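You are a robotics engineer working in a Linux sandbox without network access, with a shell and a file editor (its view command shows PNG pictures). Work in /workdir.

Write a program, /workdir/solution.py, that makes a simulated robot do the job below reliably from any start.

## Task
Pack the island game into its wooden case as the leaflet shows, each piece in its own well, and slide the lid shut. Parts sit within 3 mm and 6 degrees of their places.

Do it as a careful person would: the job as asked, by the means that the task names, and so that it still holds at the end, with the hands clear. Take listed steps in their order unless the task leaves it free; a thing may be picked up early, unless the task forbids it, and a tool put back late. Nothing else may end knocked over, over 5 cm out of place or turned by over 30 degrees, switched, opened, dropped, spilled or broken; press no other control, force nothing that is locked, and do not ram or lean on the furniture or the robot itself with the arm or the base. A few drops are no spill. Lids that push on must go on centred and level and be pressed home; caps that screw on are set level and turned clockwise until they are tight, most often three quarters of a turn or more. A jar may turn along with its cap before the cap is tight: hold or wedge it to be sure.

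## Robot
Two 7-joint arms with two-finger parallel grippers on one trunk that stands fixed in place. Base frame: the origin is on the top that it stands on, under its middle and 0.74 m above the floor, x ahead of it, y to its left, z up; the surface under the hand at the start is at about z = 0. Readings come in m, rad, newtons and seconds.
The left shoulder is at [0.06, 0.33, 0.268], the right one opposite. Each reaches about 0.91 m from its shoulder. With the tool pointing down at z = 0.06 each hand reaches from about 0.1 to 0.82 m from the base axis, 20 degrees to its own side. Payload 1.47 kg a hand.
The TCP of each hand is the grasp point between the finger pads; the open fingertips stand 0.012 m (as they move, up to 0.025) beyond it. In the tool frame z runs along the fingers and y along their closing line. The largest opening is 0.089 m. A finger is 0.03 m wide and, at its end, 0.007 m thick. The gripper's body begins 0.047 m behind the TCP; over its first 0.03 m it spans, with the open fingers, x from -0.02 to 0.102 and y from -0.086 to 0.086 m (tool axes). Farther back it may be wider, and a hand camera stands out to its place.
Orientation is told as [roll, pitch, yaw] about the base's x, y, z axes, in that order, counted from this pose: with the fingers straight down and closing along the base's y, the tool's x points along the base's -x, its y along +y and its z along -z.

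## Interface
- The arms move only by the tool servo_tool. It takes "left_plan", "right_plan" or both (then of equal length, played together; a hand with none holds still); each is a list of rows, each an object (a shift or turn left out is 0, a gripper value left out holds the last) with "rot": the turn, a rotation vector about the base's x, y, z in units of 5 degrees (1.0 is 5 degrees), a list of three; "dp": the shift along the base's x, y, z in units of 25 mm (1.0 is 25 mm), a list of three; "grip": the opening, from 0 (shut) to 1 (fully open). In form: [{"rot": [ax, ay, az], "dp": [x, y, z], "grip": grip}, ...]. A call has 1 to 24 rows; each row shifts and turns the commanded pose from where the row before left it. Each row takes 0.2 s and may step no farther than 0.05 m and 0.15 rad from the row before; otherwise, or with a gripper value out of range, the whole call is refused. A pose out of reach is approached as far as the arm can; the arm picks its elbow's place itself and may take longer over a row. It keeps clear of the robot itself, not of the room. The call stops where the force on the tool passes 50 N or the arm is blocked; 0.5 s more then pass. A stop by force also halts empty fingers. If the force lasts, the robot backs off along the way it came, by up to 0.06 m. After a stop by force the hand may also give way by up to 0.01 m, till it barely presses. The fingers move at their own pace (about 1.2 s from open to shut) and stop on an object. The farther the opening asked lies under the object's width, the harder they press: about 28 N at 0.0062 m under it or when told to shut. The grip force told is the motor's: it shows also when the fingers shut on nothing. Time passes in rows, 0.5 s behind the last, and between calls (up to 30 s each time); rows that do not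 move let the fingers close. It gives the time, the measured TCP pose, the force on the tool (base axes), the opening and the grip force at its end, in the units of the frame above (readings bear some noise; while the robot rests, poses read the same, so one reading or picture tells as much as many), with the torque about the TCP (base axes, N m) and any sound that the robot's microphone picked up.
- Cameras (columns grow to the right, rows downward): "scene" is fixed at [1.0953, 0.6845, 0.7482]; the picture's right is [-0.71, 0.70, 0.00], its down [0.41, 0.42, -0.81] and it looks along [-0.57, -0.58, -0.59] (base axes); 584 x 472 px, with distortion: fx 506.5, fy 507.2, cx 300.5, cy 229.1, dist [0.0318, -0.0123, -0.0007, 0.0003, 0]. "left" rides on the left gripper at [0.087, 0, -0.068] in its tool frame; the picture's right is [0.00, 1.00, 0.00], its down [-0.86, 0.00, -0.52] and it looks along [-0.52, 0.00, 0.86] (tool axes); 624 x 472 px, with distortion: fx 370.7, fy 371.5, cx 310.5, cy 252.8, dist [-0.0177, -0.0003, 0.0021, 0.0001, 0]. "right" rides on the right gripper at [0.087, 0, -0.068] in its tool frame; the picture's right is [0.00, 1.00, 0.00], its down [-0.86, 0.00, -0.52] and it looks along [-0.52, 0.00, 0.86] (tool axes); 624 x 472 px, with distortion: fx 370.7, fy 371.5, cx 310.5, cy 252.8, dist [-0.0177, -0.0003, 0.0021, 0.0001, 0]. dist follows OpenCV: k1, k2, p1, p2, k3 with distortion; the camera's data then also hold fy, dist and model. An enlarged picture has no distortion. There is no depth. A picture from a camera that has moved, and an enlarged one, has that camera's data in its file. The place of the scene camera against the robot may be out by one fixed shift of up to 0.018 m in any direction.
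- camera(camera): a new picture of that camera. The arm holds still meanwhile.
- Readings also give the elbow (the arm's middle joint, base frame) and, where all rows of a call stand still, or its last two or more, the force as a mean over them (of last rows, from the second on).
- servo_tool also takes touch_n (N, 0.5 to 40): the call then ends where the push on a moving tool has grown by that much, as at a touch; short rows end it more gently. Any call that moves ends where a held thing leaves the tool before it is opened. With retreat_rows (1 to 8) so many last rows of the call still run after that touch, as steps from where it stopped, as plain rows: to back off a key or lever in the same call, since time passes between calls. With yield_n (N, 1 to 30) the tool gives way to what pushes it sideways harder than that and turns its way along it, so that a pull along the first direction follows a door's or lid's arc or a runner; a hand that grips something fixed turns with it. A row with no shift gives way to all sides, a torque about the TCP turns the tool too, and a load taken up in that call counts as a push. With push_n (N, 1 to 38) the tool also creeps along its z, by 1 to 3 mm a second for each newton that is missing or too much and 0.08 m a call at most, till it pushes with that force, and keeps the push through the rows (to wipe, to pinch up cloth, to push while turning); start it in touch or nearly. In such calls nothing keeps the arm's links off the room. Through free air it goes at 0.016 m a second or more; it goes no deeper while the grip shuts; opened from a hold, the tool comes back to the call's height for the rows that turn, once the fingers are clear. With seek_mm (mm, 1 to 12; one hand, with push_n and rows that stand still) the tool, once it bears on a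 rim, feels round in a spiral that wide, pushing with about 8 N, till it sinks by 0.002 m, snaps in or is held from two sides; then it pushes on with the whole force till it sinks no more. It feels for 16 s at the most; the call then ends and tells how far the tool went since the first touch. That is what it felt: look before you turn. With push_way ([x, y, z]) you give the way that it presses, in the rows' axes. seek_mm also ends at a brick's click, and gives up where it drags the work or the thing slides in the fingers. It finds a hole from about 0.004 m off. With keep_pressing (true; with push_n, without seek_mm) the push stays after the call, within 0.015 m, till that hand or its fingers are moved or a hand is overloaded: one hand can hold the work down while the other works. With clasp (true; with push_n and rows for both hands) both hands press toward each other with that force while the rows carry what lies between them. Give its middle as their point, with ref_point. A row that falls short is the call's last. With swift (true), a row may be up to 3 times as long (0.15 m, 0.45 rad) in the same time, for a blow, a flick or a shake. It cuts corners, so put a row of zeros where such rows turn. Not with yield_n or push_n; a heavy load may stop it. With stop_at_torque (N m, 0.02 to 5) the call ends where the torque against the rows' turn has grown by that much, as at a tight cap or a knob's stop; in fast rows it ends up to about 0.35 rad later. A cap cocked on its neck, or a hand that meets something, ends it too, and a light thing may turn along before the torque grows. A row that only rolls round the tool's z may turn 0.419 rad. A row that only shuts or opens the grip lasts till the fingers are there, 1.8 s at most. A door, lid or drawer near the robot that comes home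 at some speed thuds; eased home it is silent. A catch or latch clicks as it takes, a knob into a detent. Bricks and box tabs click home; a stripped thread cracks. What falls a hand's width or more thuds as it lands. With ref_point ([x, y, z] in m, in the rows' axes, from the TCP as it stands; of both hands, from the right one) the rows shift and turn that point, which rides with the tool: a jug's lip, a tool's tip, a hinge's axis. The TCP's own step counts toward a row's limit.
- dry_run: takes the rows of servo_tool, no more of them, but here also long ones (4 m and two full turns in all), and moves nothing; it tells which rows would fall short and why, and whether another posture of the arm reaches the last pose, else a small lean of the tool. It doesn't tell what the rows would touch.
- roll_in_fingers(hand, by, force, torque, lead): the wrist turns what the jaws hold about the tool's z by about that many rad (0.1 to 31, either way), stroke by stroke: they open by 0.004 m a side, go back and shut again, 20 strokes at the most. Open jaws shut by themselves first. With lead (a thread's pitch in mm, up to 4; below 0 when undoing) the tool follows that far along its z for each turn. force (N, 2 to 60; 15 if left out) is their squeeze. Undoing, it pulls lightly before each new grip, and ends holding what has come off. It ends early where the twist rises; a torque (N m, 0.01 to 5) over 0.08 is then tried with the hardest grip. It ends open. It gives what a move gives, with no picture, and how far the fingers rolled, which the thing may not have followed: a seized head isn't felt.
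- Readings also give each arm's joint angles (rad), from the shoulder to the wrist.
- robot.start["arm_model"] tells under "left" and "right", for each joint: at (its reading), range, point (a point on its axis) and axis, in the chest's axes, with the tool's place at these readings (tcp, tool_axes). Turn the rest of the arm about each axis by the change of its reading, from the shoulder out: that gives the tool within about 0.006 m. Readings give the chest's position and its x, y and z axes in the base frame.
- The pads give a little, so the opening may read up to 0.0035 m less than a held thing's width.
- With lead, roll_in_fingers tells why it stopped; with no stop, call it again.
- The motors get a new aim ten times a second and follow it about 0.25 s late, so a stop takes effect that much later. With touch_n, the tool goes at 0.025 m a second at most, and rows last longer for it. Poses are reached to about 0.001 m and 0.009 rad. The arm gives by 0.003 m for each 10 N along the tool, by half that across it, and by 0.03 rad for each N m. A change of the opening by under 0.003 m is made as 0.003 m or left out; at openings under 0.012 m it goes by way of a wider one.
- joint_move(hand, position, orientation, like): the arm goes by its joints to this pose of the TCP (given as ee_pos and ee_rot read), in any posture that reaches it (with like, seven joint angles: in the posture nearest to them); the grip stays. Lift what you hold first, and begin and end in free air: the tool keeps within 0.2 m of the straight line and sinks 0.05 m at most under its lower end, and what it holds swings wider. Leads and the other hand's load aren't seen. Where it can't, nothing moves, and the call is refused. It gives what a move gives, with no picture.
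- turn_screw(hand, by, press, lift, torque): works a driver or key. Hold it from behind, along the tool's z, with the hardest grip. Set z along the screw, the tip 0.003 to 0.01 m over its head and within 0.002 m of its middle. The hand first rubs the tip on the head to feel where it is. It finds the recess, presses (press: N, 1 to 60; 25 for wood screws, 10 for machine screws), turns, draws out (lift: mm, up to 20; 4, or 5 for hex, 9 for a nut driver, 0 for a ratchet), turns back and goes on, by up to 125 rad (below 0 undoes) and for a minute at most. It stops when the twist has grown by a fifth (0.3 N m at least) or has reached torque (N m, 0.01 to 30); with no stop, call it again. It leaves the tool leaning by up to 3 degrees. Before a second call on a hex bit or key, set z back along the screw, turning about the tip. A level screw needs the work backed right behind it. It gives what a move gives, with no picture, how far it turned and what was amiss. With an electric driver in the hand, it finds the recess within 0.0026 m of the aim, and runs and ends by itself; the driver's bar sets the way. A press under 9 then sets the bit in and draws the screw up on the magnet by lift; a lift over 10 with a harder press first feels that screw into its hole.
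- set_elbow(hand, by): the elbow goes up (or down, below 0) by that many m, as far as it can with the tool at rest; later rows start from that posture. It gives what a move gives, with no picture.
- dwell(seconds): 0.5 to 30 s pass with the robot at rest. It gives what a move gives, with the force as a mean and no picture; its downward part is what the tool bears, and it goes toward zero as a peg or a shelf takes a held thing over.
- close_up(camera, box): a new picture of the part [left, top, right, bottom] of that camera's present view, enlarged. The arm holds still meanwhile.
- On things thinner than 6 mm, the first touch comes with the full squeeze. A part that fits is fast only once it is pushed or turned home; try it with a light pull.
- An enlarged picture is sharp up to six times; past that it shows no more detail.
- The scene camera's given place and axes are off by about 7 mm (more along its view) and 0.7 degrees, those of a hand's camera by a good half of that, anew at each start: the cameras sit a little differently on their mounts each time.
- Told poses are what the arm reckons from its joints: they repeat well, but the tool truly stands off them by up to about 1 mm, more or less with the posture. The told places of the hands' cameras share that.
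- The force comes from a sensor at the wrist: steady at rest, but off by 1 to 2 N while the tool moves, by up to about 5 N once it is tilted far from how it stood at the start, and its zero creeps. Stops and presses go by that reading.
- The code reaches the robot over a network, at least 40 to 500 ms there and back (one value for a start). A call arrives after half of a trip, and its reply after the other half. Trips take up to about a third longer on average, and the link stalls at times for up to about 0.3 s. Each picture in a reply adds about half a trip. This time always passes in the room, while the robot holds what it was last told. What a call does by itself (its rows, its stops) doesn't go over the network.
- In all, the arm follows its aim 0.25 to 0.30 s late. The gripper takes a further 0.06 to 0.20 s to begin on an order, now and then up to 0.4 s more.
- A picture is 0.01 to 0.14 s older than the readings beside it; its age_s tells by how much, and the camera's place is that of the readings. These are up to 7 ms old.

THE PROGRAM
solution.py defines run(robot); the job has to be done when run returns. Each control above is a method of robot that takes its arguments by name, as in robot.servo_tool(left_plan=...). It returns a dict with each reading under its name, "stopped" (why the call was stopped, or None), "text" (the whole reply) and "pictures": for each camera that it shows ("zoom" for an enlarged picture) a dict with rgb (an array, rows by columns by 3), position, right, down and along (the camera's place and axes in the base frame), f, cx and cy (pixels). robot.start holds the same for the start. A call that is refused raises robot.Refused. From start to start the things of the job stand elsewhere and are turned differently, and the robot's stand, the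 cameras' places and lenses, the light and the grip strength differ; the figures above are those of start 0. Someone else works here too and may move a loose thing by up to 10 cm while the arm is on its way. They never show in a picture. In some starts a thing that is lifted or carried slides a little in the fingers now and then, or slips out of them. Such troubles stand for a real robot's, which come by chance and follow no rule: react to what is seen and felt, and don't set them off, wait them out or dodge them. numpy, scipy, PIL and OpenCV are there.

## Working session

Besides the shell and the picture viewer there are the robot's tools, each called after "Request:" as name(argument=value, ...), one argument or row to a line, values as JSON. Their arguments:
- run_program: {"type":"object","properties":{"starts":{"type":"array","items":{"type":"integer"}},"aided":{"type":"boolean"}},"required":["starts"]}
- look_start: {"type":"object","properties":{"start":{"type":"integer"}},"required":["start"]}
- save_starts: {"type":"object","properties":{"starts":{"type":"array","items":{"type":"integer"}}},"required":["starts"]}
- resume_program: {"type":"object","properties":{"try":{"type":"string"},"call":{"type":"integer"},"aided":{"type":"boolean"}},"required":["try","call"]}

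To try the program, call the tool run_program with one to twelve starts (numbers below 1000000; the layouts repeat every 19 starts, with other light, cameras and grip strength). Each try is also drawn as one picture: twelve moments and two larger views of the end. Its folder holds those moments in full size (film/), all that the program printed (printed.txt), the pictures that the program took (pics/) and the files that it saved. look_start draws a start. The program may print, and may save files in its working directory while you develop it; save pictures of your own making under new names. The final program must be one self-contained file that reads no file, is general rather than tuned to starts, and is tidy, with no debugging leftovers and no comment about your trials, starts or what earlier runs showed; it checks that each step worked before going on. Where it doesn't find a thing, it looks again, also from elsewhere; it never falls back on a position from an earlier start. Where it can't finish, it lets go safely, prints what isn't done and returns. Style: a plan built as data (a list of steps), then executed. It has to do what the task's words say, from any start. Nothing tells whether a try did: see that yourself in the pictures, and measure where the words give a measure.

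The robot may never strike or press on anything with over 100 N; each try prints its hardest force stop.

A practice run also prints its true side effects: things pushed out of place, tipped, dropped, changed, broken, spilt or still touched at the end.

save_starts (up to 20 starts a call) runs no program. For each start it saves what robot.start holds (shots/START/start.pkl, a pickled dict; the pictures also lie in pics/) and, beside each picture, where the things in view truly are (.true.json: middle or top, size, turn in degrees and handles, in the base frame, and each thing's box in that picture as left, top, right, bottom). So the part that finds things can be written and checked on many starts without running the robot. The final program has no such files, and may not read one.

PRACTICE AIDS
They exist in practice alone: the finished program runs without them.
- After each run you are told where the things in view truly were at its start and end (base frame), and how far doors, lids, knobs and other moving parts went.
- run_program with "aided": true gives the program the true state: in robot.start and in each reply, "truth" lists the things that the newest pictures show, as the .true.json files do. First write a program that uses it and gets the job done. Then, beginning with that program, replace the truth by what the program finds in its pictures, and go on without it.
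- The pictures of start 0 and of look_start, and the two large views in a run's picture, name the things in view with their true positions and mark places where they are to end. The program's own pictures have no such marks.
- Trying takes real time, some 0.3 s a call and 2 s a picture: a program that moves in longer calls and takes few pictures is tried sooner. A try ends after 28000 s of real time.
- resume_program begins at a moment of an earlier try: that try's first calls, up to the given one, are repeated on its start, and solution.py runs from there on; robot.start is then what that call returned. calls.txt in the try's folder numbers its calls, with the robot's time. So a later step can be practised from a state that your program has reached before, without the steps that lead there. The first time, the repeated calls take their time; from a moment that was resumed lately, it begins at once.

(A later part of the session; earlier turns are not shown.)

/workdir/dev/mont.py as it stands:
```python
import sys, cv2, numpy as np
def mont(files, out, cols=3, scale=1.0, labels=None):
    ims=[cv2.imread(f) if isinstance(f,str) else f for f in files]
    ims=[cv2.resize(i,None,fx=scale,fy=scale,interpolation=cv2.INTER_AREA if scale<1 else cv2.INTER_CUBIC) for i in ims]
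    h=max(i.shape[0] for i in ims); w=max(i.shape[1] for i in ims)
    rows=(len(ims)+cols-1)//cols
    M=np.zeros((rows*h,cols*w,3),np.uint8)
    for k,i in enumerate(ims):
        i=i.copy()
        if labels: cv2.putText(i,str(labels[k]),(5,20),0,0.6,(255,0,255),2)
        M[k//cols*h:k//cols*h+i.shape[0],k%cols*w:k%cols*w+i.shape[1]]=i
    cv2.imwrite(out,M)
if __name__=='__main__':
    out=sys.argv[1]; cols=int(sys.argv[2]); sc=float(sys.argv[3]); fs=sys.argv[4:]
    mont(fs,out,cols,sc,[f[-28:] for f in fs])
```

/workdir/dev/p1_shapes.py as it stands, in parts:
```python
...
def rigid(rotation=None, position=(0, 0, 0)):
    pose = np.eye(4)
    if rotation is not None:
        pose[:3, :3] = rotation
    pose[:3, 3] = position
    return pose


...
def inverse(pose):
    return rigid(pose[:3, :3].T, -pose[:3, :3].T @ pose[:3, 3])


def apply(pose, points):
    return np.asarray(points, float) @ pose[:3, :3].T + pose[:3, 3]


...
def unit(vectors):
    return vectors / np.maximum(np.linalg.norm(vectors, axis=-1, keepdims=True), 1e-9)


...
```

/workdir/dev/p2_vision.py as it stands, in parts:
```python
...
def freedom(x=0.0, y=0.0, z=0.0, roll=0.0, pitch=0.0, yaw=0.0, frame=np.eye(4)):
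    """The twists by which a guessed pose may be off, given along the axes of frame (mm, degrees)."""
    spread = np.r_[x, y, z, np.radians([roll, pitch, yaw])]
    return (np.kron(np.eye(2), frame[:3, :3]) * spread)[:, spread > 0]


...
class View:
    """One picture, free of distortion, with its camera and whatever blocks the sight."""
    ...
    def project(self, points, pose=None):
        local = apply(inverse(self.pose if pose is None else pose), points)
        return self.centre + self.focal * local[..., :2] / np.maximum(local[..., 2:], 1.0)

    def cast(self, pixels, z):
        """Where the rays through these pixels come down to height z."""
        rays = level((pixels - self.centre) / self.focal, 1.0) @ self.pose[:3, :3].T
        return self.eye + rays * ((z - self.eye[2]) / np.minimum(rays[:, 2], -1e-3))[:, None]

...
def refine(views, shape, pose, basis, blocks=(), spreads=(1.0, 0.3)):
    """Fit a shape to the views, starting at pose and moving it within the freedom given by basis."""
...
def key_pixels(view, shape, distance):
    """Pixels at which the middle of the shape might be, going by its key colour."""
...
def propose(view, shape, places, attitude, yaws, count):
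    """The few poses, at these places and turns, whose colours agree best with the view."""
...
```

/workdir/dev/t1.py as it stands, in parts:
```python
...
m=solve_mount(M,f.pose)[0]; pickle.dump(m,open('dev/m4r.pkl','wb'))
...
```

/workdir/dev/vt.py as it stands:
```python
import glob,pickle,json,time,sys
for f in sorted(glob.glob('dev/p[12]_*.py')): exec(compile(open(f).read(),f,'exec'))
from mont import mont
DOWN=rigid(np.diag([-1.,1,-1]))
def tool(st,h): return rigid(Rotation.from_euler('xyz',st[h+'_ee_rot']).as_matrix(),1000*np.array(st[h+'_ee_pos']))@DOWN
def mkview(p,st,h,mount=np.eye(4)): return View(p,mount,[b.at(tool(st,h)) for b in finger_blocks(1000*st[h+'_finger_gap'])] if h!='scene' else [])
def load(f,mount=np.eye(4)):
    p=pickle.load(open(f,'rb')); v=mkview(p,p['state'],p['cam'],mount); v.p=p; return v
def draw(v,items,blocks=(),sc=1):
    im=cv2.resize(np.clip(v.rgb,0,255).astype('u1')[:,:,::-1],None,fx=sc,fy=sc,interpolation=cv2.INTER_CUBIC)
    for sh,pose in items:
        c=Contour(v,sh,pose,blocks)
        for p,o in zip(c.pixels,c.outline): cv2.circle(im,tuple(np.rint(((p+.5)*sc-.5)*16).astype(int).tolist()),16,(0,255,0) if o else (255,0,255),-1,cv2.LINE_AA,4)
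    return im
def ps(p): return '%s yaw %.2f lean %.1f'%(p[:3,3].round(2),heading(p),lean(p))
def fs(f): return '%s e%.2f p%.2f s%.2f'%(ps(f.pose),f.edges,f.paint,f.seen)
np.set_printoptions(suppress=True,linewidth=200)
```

View /workdir/dev/m.png

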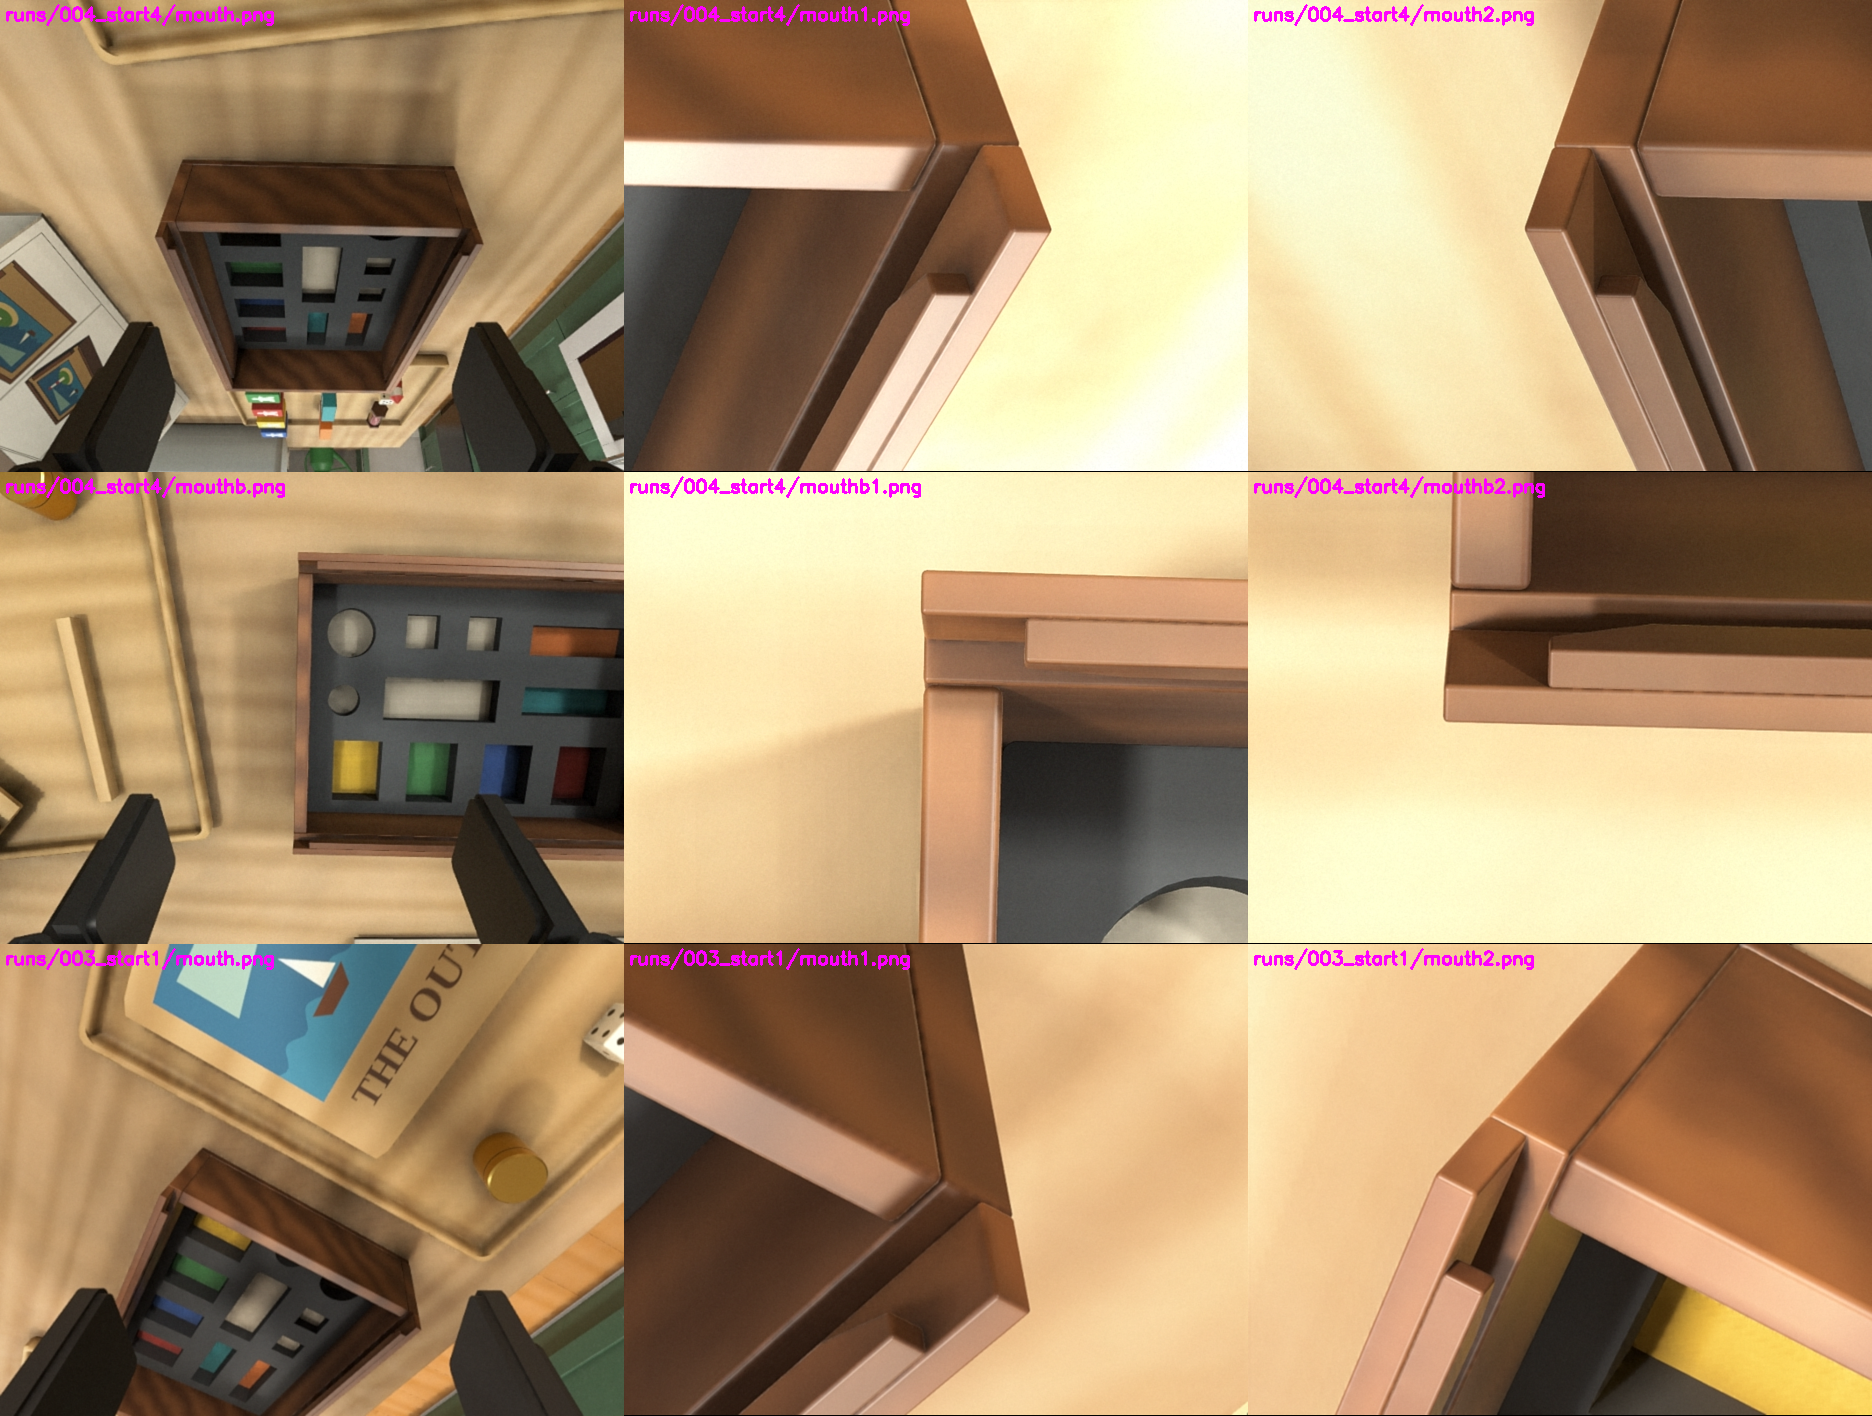

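View /workdir/dev/m2.png

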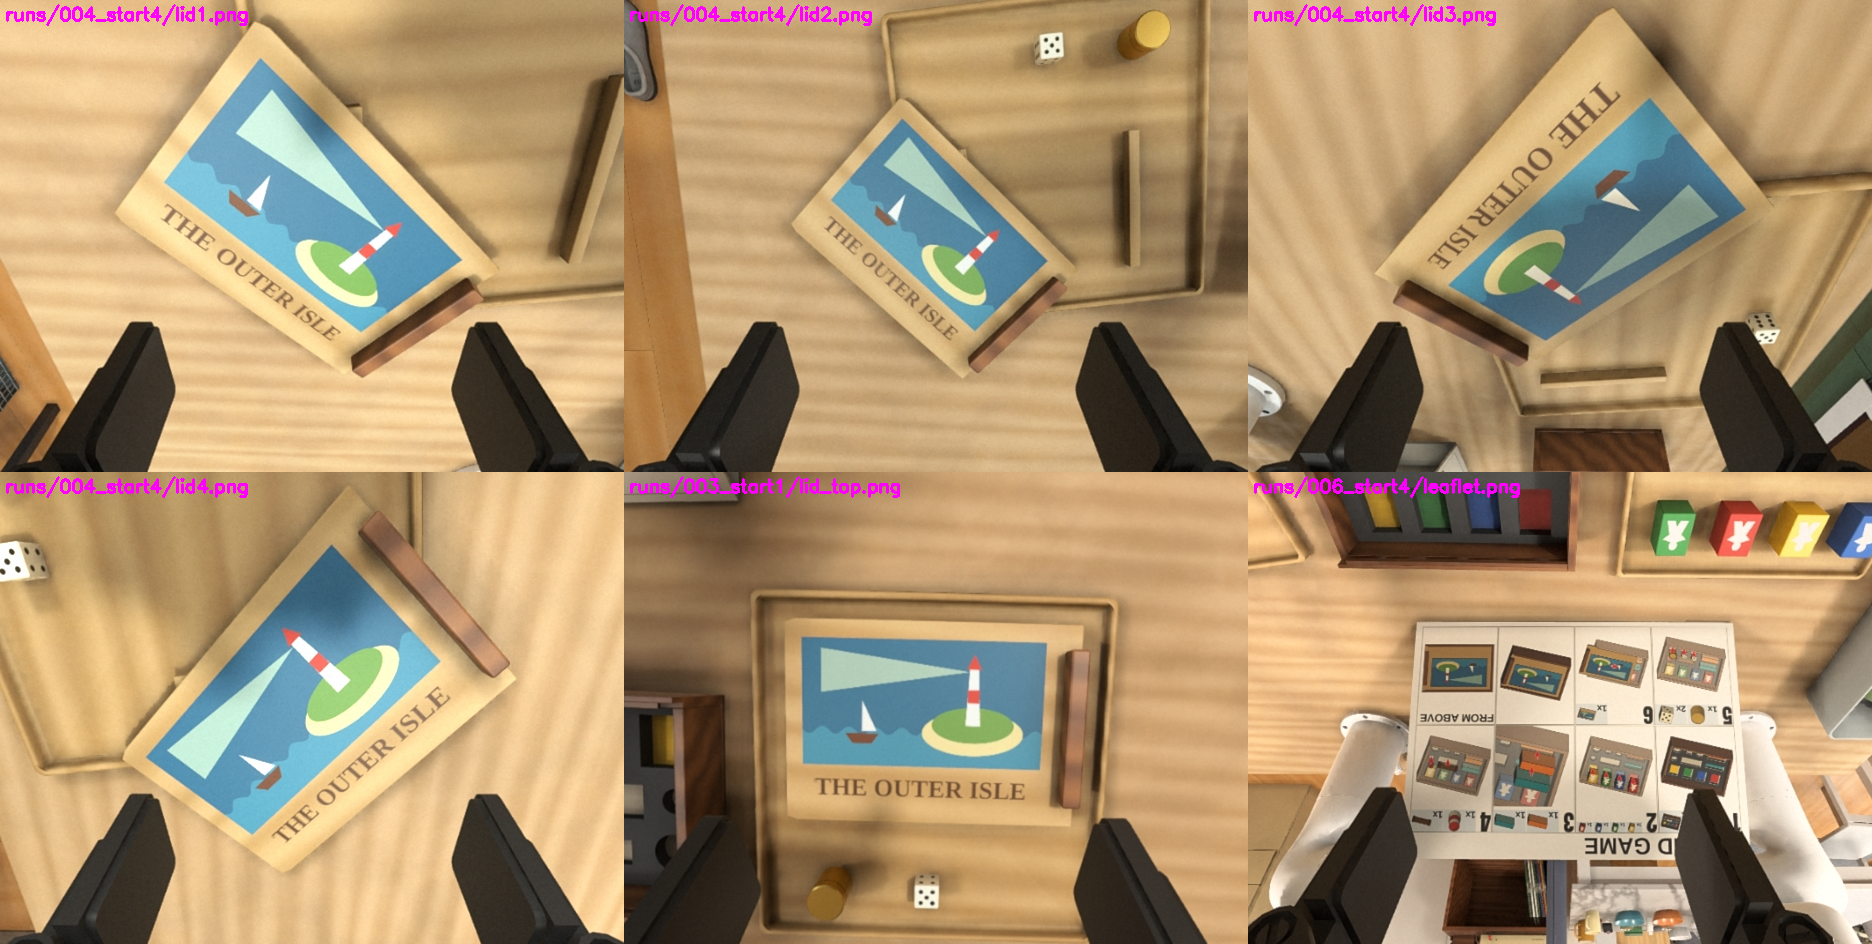

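```bash
cd /workdir && cat dev/t1.py | head -40; cat > dev/t4.py <<'EOF'
exec(open('dev/vt.py').read())
D='runs/004_start4/'
vs=[load(D+n+'.pkl') for n in ('lid1','lid2','lid3','lid4')]
sh=SHAPES['lid']; ims=[]; M=[]
for v in vs:
    t=time.time()
    px=key_pixels(v,sh,v.eye[2]); pl=v.cast(px,21.)-[0,0,4]
    c=propose(v,sh,pl,np.eye(4),np.arange(0,360,8),2)
    print(len(px),[(round(s),ps(p)) for s,p in c],time.time()-t)
    f=refine([v],sh,c[0][1],freedom(8,8,8,3,3,4),spreads=(1,.5,.2)); print(fs(f)); M+=f.matches
    ims.append(draw(v,[(sh,f.pose)],sc=1.5))
print([t for t in v.p['truth'] if 'lid' in t['name']])
mont(ims,'dev/m.png',2,1)
EOF
python3 dev/t4.py
```

```text
from vt import *
sh=SHAPES['case']; M=[]; ims=[]
for n in (1,2,3,5,6):
    v=load('runs/004_start4/case%d.pkl'%n); t=time.time()
    pl=v.cast(key_pixels(v,sh,v.eye[2]*1.1),20)*[1,1,0]; pr=propose(v,sh,pl,np.eye(4),range(0,360,10),3); t1=time.time()
    f=refine([v],sh,pr[0][1],freedom(8,8,8,.5,.5,4)); print(n,len(pl),[round(s) for s,_ in pr],ps(pr[0][1]),'|',fs(f),round(t1-t,2),round(time.time()-t1,2)); M.append(f.matches[0]); ims.append(draw(v,[(sh,f.pose)]))
for sel in ([0,1,2,3,4],[0,2,3],[0,2],[0,3],[4,2]):
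    m,c,e=solve_mount([M[i] for i in sel],f.pose); print(sel,(twist_to(np.eye(4),m)*[1,1,1,57.3,57.3,57.3]).round(2),ps(c),e)
m=solve_mount(M,f.pose)[0]; pickle.dump(m,open('dev/m4r.pkl','wb'))
T={'red box':(430,-185,23),'teal deck':(515,-160,27),'sand timer':(600,-282.5,17),'lighthouse':(600,-120,25.5),'first die':(600,-185,15)}
for n,k in zip(T,('box','deck','timer','pawn','die')):
    for pic in ('tray1','tray2','tray3','a_'+k):
        v=load('runs/004_start4/%s.pkl'%pic,m); t=time.time(); f=refine([v],SHAPES[n],shift(3,-3)@shift(*T[n])@turn('z',94),freedom(4,4,yaw=5)); print(n,pic,fs(f),round(time.time()-t,2))
    ims.append(draw(v,[(SHAPES[n],f.pose)]))
mont(ims[:1]+ims[5:],'dev/m.png',3,0.9)
107 [(7771, '[437.88 553.13  17.  ] yaw -136.00 lean 0.0'), (4653, '[485.58 553.32  17.  ] yaw 48.00 lean 0.0')] 0.6802895069122314
[444.04 555.32  14.  ] yaw -133.48 lean 1.8 e0.93 p0.93 s1.00
136 [(10177, '[441.09 557.67  17.  ] yaw -136.00 lean 0.0'), (6023, '[481.05 544.46  17.  ] yaw 48.00 lean 0.0')] 0.7930150032043457
[445.61 555.84  14.35] yaw -133.49 lean 1.7 e0.96 p0.92 s1.00
52 [(7580, '[432.94 554.6   17.  ] yaw -136.00 lean 0.0'), (2992, '[467.24 554.57  17.  ] yaw 48.00 lean 0.0')] 0.48903918266296387
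[441.55 558.11  14.37] yaw -133.42 lean 0.0 e0.91 p0.92 s1.00
124 [(8617, '[433.6  547.27  17.  ] yaw -136.00 lean 0.0'), (4236, '[474.34 547.23  17.  ] yaw 48.00 lean 0.0')] 0.7988755702972412
[441.3  553.59  13.7 ] yaw -133.54 lean 1.5 e0.89 p0.93 s1.00
[{'name': 'sliding lid', 'centre': [0.44, 0.556, 0.027], 'size': [0.231, 0.161, 0.021], 'yaw': -133.0, 'tilt': 1, 'foot_top_z': [0.014, 0.04]}]
```

View /workdir/dev/m.png

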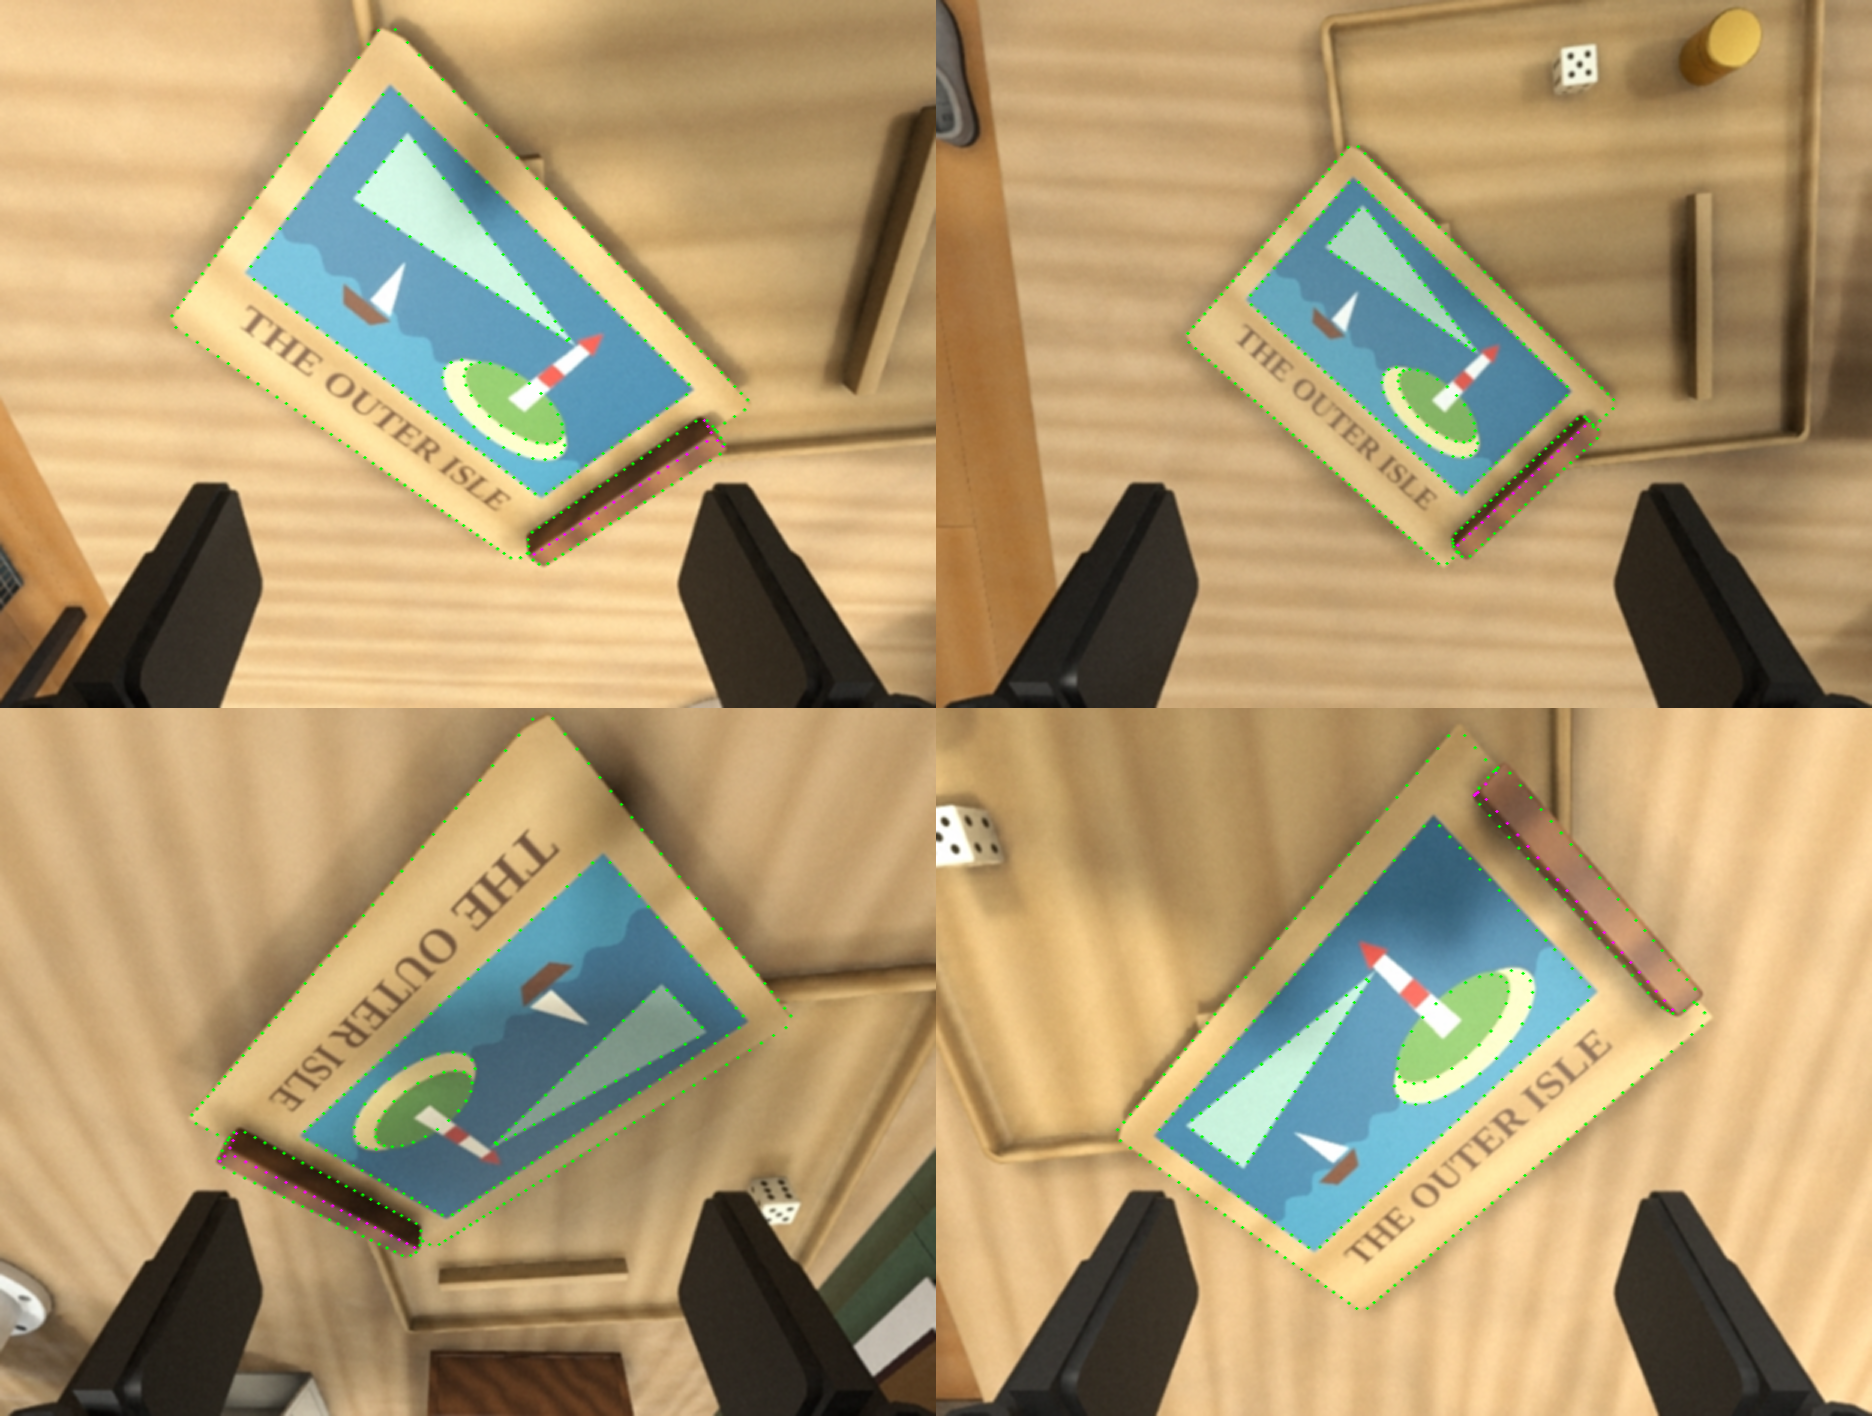

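```bash
cd /workdir && cat dev/e4.py; python3 - <<'EOF'
import pickle,numpy as np
np.set_printoptions(suppress=True,linewidth=200,precision=4)
for s in (0,4,7):
    st=pickle.load(open('shots/%d/start.pkl'%s,'rb'))
    print(st.keys()); print(st['chest position'],st['chest axes'])
    for h in ('left','right'):
        m=st['arm_model'][h]; print(h,{k:np.array(v).tolist() for k,v in m.items()} if s==0 else m['point'][:2])
EOF
python3 dev/mont.py dev/m.png 3 1.0 runs/006_start4/arm{1,2,3,4,5,5z}.png
```

```text
@quiet
def run(robot):
    x=X(robot)
    x.jm('left',[0.42,0.45,0.3],ori(180))
    x.jm('right',[0.45,-0.2,0.2],ori(180))
    print('== awareness')
    for p in ([0.4483,0.1772,0.1325],[0.4976,0.1868,0.128],[0.4976,0.215,0.128],[0.4976,0.23,0.12]):
        x.jm('right',p,ori(180))
    x.jm('right',[0.45,-0.1,0.25],ori(180))
    x.jm('right',[0.55,-0.33,0.25],ori(180))
    x.jview('left',[0.12,-0.33,0.33],0.55,-125,-55); x.pic('left','arm1'); x.pic('scene','arm2')
    x.jm('right',[0.45,-0.65,0.3],ori(180)); x.pic('left','arm3')
    x.jm('left',[0.62,0.45,0.15],ori(180)); 
    x.jm('right',[0.45,-0.1,0.3],ori(180))
    x.jview('right',[0.1,0.33,0.33],0.5,150,-50); x.pic('right','arm4')
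    x.jview('right',[0.2,0.0,0.1],0.5,180,-20); x.pic('right','leaflet')
    x.jm('right',[0.5,-0.0,0.2],ori(180))
    x.jview('left',[0.12,-0.3,0.33],0.75,-130,-50); x.pic('left','arm5'); x.zoom('left','arm5z',[0.12,-0.3,0.33],0.25)
    x.jm('left',[0.42,0.45,0.3],ori(180))
    print('== finger probe')
    C=np.array([0.4921,0.0979,0]); A=88.4; h='right'
    x.grip(h,0.03); R=ori(A+180)
    for d in (9,13,14.5,16,19):
        p=C+Rz(A)@np.array([-0.02,-0.077+0.015+d*1e-3,0.075+tip(0.03)])
        x.jm(h,p,R); x.go(h,p,R); x.go(h,p-[0,0,0.06],R,step=0.003,touch_n=1.5); print('PROBE',d,'tip z',x.pose(h)[0][2]-tip(0.03)); x.go(h,p,R)
        x.pic(h,'probe%d'%d); print(x.last['truth'][0])
    print('== lift case')
    R=ori(A+180); p=C+Rz(A)@np.array([0,-0.081,0.026+tip(0.008)])
    x.jm(h,p+[0,0,0.06],R); x.go(h,p,R,touch_n=5); x.grip(h,0); x.pic(h,'hold0')
    for z in (0.005,0.015,0.04):
        x.go(h,p+[0,0,z],R,step=0.005); x.servo(h,[{}]*3); x.show(h); x.pic(h,'hold%d'%(z*1000)); print(x.last['truth'][0])
    x.go(h,p+[0,0,0.001],R,step=0.005)
    for k in (1,2,3):
        x.go(h,C+Rz(-10*k)@(p-C)+[0,0,0.001],Rz(-10*k)@R,step=0.004)
    x.pic(h,'drag'); print(x.last['truth'][0])
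    x.grip(h,0.03); x.go(h,x.pose(h)[0]+[0,0,0.1])
dict_keys(['stopped', 'text', 'time_s', 'left_ee_pos', 'left_ee_rot', 'left_contact_force', 'left_torque', 'left_finger_gap', 'left_grasp_force', 'left_joint angles', 'left_elbow', 'right_ee_pos', 'right_ee_rot', 'right_contact_force', 'right_torque', 'right_finger_gap', 'right_grasp_force', 'right_joint angles', 'right_elbow', 'chest position', 'chest axes', 'pictures', 'arm_model'])
[0.0, 0.0, 0.268] [[1.0, 0.0, 0.0], [0.0, 1.0, 0.0], [0.0, 0.0, 1.0]]
left {'at': [0.64525, -0.43127, -0.29374, 2.24606, -0.12566, 1.31214, -2.73214], 'range': [[-3.05433, 3.05433], [-2.02458, 2.05949], [-3.05433, 3.05433], [-0.05236, 3.15905], [-3.05433, 3.05433], [-1.65806, 3.10669], [-3.05433, 3.05433]], 'point': [[0.06, 0.33, 0.0], [0.06, 0.33, 0.0], [-0.0379, 0.4037, 0.2662], [0.0077, 0.3884, 0.2872], [0.3334, 0.2576, 0.274], [0.3334, 0.2576, 0.274], [0.4031, 0.2274, 0.177]], 'axis': [[0.0, 0.0, -1.0], [0.6014, 0.7989, 0.0], [0.334, -0.2514, -0.9084], [0.3656, 0.9229, -0.121], [-0.8869, 0.3848, 0.2556], [0.3981, 0.9174, 0.0001], [-0.0002, 0.0, 1.0]], 'slides': [False, False, False, False, False, False, False], 'tcp': [0.4032, 0.2274, 0.0272], 'tool_axes': [[-1.0, 0.0, -0.0002], [0.0, 1.0, 0.0], [0.0002, 0.0, -1.0]]}
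right {'at': [0.92852, -0.33737, -0.27541, 2.15077, -0.09355, 1.31703, -2.45044], 'range': [[-3.05433, 3.05433], [-2.02458, 2.05949], [-3.05433, 3.05433], [-0.05236, 3.15905], [-3.05433, 3.05433], [-1.65806, 3.10669], [-3.05433, 3.05433]], 'point': [[0.06, -0.33, 0.0], [0.06, -0.33, 0.0], [0.0019, -0.4077, 0.2765], [0.0419, -0.378, 0.2932], [0.3168, -0.1599, 0.2821], [0.3168, -0.1599, 0.2821], [0.3755, -0.1114, 0.1851]], 'axis': [[0.0, 0.0, 1.0], [-0.8007, 0.5991, 0.0], [-0.1983, -0.265, 0.9436], [-0.6168, 0.782, 0.09], [0.7459, 0.6172, -0.2506], [-0.6376, 0.7704, -0.0003], [0.0006, 0.0, -1.0]], 'slides': [False, False, False, False, False, False, False], 'tcp': [0.3755, -0.1114, 0.0353], 'tool_axes': [[-1.0, -0.0003, -0.0006], [-0.0003, 1.0, 0.0], [0.0006, 0.0, -1.0]]}
dict_keys(['stopped', 'text', 'time_s', 'left_ee_pos', 'left_ee_rot', 'left_contact_force', 'left_torque', 'left_finger_gap', 'left_grasp_force', 'left_joint angles', 'left_elbow', 'right_ee_pos', 'right_ee_rot', 'right_contact_force', 'right_torque', 'right_finger_gap', 'right_grasp_force', 'right_joint angles', 'right_elbow', 'chest position', 'chest axes', 'pictures', 'arm_model'])
[-0.0001, -0.0001, 0.2679] [[1.0, 0.0004, 0.0], [-0.0004, 1.0, 0.0], [0.0, 0.0, 1.0]]
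left [[0.06, 0.33, 0.0], [0.06, 0.33, 0.0]]
right [[0.06, -0.33, 0.0], [0.06, -0.33, 0.0]]
dict_keys(['stopped', 'text', 'time_s', 'left_ee_pos', 'left_ee_rot', 'left_contact_force', 'left_torque', 'left_finger_gap', 'left_grasp_force', 'left_joint angles', 'left_elbow', 'right_ee_pos', 'right_ee_rot', 'right_contact_force', 'right_torque', 'right_finger_gap', 'right_grasp_force', 'right_joint angles', 'right_elbow', 'chest position', 'chest axes', 'pictures', 'arm_model'])
[0.0002, -0.0, 0.2679] [[1.0, 0.0, 0.0], [0.0, 1.0, 0.0], [0.0, 0.0, 1.0]]
left [[0.06, 0.33, 0.0], [0.06, 0.33, 0.0]]
right [[0.06, -0.33, 0.0], [0.06, -0.33, 0.0]]
```

View /workdir/dev/m.png

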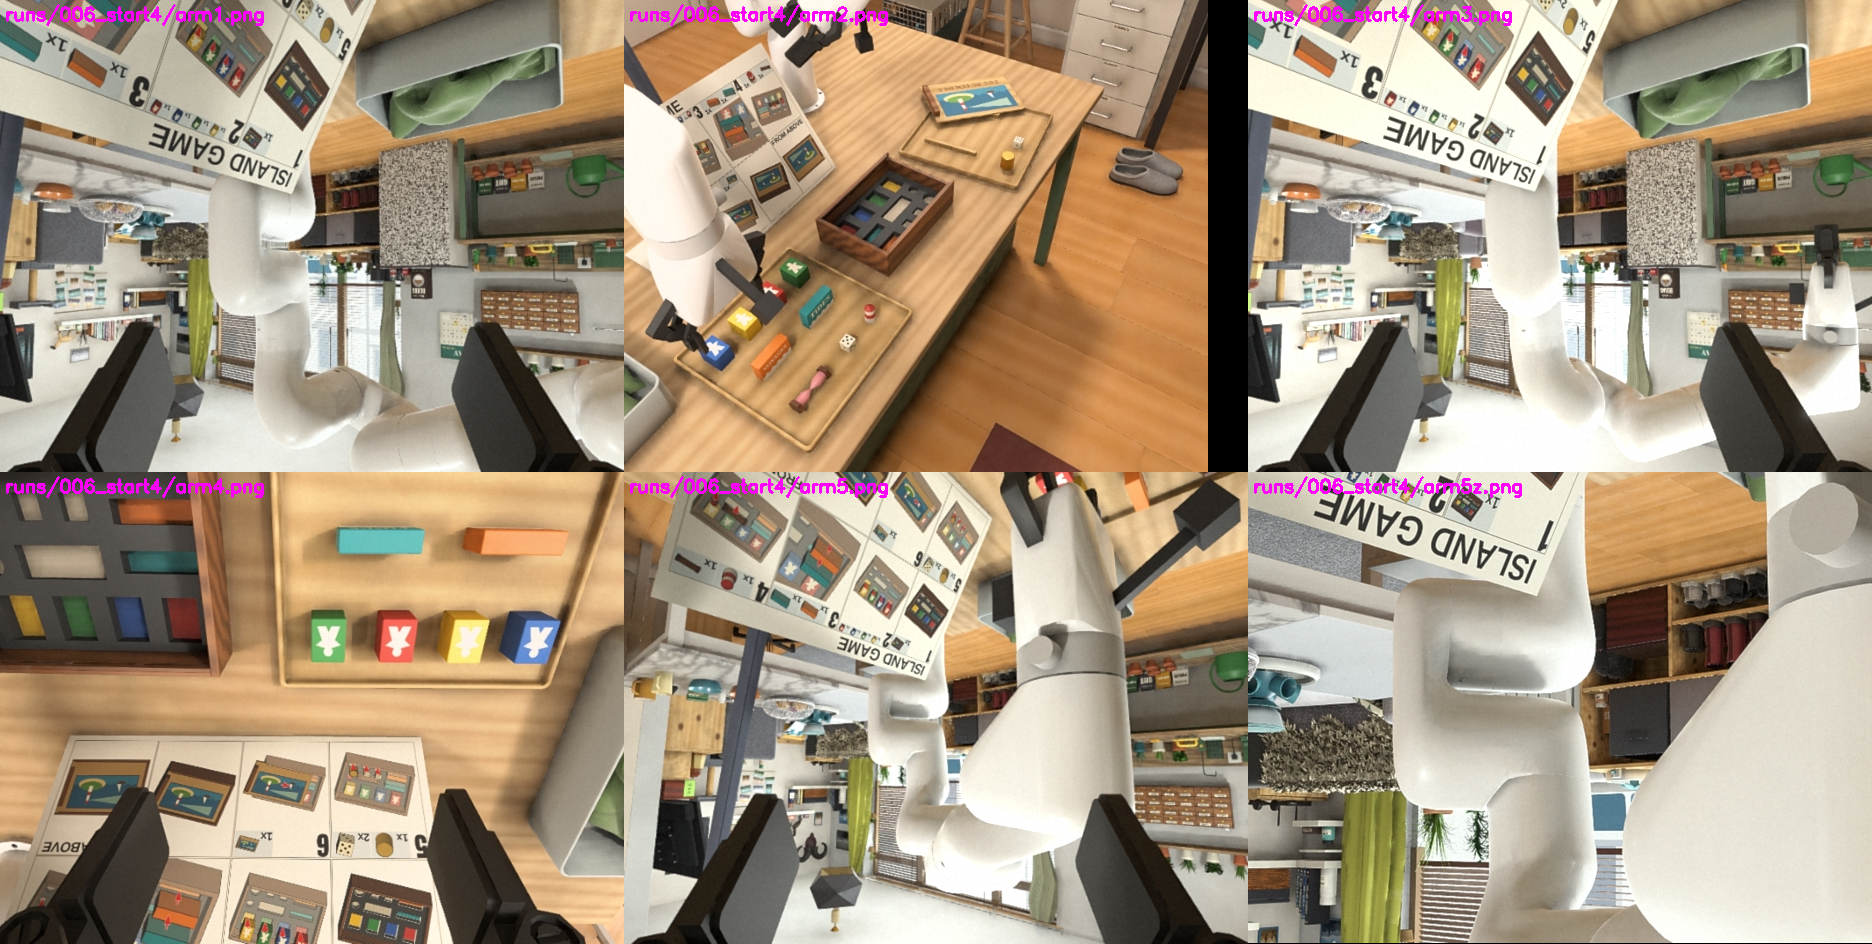

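```bash
cd /workdir && cat > dev/t5.py <<'EOF'
exec(open('dev/vt.py').read())
class Arm:
    def __init__(s,start,h):
        m=start['arm_model'][h]; chest=rigid(np.array(start['chest axes']).T,1000*np.array(start['chest position']))
        s.q0=np.array(m['at']); s.pt=apply(chest,1000*np.array(m['point'])); s.ax=unit(np.array(m['axis'])@chest[:3,:3].T)
        s.tool=chest@rigid(np.array(m['tool_axes']).T,1000*np.array(m['tcp']))
    def frames(s,q):
        T=np.eye(4); out=[]
        for R,p in zip(Rotation.from_rotvec(s.ax*(np.array(q)-s.q0)[:,None]).as_matrix(),s.pt):
            T=T@rigid(R,p-R@p); out.append(T)
        return out
st=pickle.load(open('shots/4/start.pkl','rb'))
for h in ('left','right'):
    a=Arm(st,h); F=a.frames(np.zeros(7))
    print(h,[(apply(f,p).round(1).tolist(),(f[:3,:3]@x).round(2).tolist()) for f,p,x in zip(F,a.pt,a.ax)],(F[6]@a.tool).round(2))
# capsules at zero posture relative to the shoulder: link, a, b, r
CAPS=[(1,(0,0,0),(0,85,0),48),(1,(0,85,0),(0,85,115),44),(1,(0,85,115),(0,0,120),48),(2,(0,0,120),(0,0,200),48),(2,(0,0,200),(52,65,293),50),(3,(52,65,293),(52,0,293),48),(3,(52,0,293),(130,0,200),50),(4,(130,0,200),(130,0,70),48),(4,(130,0,70),(130,55,-50),45),(5,(130,0,-50),(206,0,-50),50),(6,(206,0,-50),(206,0,-150),45)]
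ims=[]
def over(v,state,start):
    im=np.clip(v.rgb,0,255).astype('u1')[:,:,::-1].copy()
    for h in ('left','right'):
        a=Arm(start,h); F0=a.frames(np.zeros(7)); F=a.frames(state[h+'_joint angles'])
        for l,p,q,r in CAPS:
            for c in np.linspace(p,q,3):
                w=apply(F[l]@inverse(F0[l]),c+a.pt[0]); d=apply(inverse(v.pose),w)[2]
                if d>150: cv2.circle(im,tuple(int(k) for k in v.project(w)),int(r*v.focal[0]/d),[(0,0,255),(0,200,0),(255,0,0)][l%3],1,cv2.LINE_AA)
    return im
for n in ('arm1','arm3','arm5z','leaflet'):
    v=load('runs/006_start4/%s.pkl'%n); ims.append(over(v,v.p['state'],st)[::-1,::-1].copy())
for s in (0,14):
    s=pickle.load(open('shots/%d/start.pkl'%s,'rb')); ims.append(over(View(s['pictures']['scene']),s,s))
mont(ims,'dev/m.png',3,1)
EOF
python3 dev/t5.py
```

```text
left [([59.8, 329.9, 267.9], [0.0, 0.0, -1.0]), ([59.8, 329.9, 267.9], [-0.0, 1.0, -0.0]), ([59.8, 330.0, 560.9], [-0.0, 0.0, -1.0]), ([112.3, 330.0, 560.9], [-0.0, 1.0, 0.0]), ([34.9, 330.0, 903.4], [-0.0, 0.0, -1.0]), ([34.9, 330.0, 903.4], [-0.0, 1.0, 0.0]), ([-41.2, 329.9, 1000.3], [-0.0, -0.0, -1.0])] [[  -1.      0.      0.    -41.14]
 [  -0.     -1.      0.    329.86]
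 [   0.      0.      1.   1150.14]
 [   0.      0.      0.      1.  ]]
right [([60.0, -330.1, 267.9], [0.0, 0.0, 1.0]), ([60.0, -330.1, 267.9], [-0.0, 1.0, -0.0]), ([60.0, -330.0, 560.9], [-0.0, 0.0, 1.0]), ([112.5, -330.1, 561.0], [-0.0, 1.0, 0.0]), ([34.9, -330.1, 903.5], [-0.0, -0.0, 1.0]), ([34.9, -330.1, 903.5], [-0.0, 1.0, -0.0]), ([-41.0, -330.1, 1000.6], [-0.0, 0.0, 1.0])] [[  -1.      0.     -0.    -41.08]
 [  -0.     -1.      0.   -330.08]
 [  -0.      0.      1.   1150.35]
 [   0.      0.      0.      1.  ]]
```

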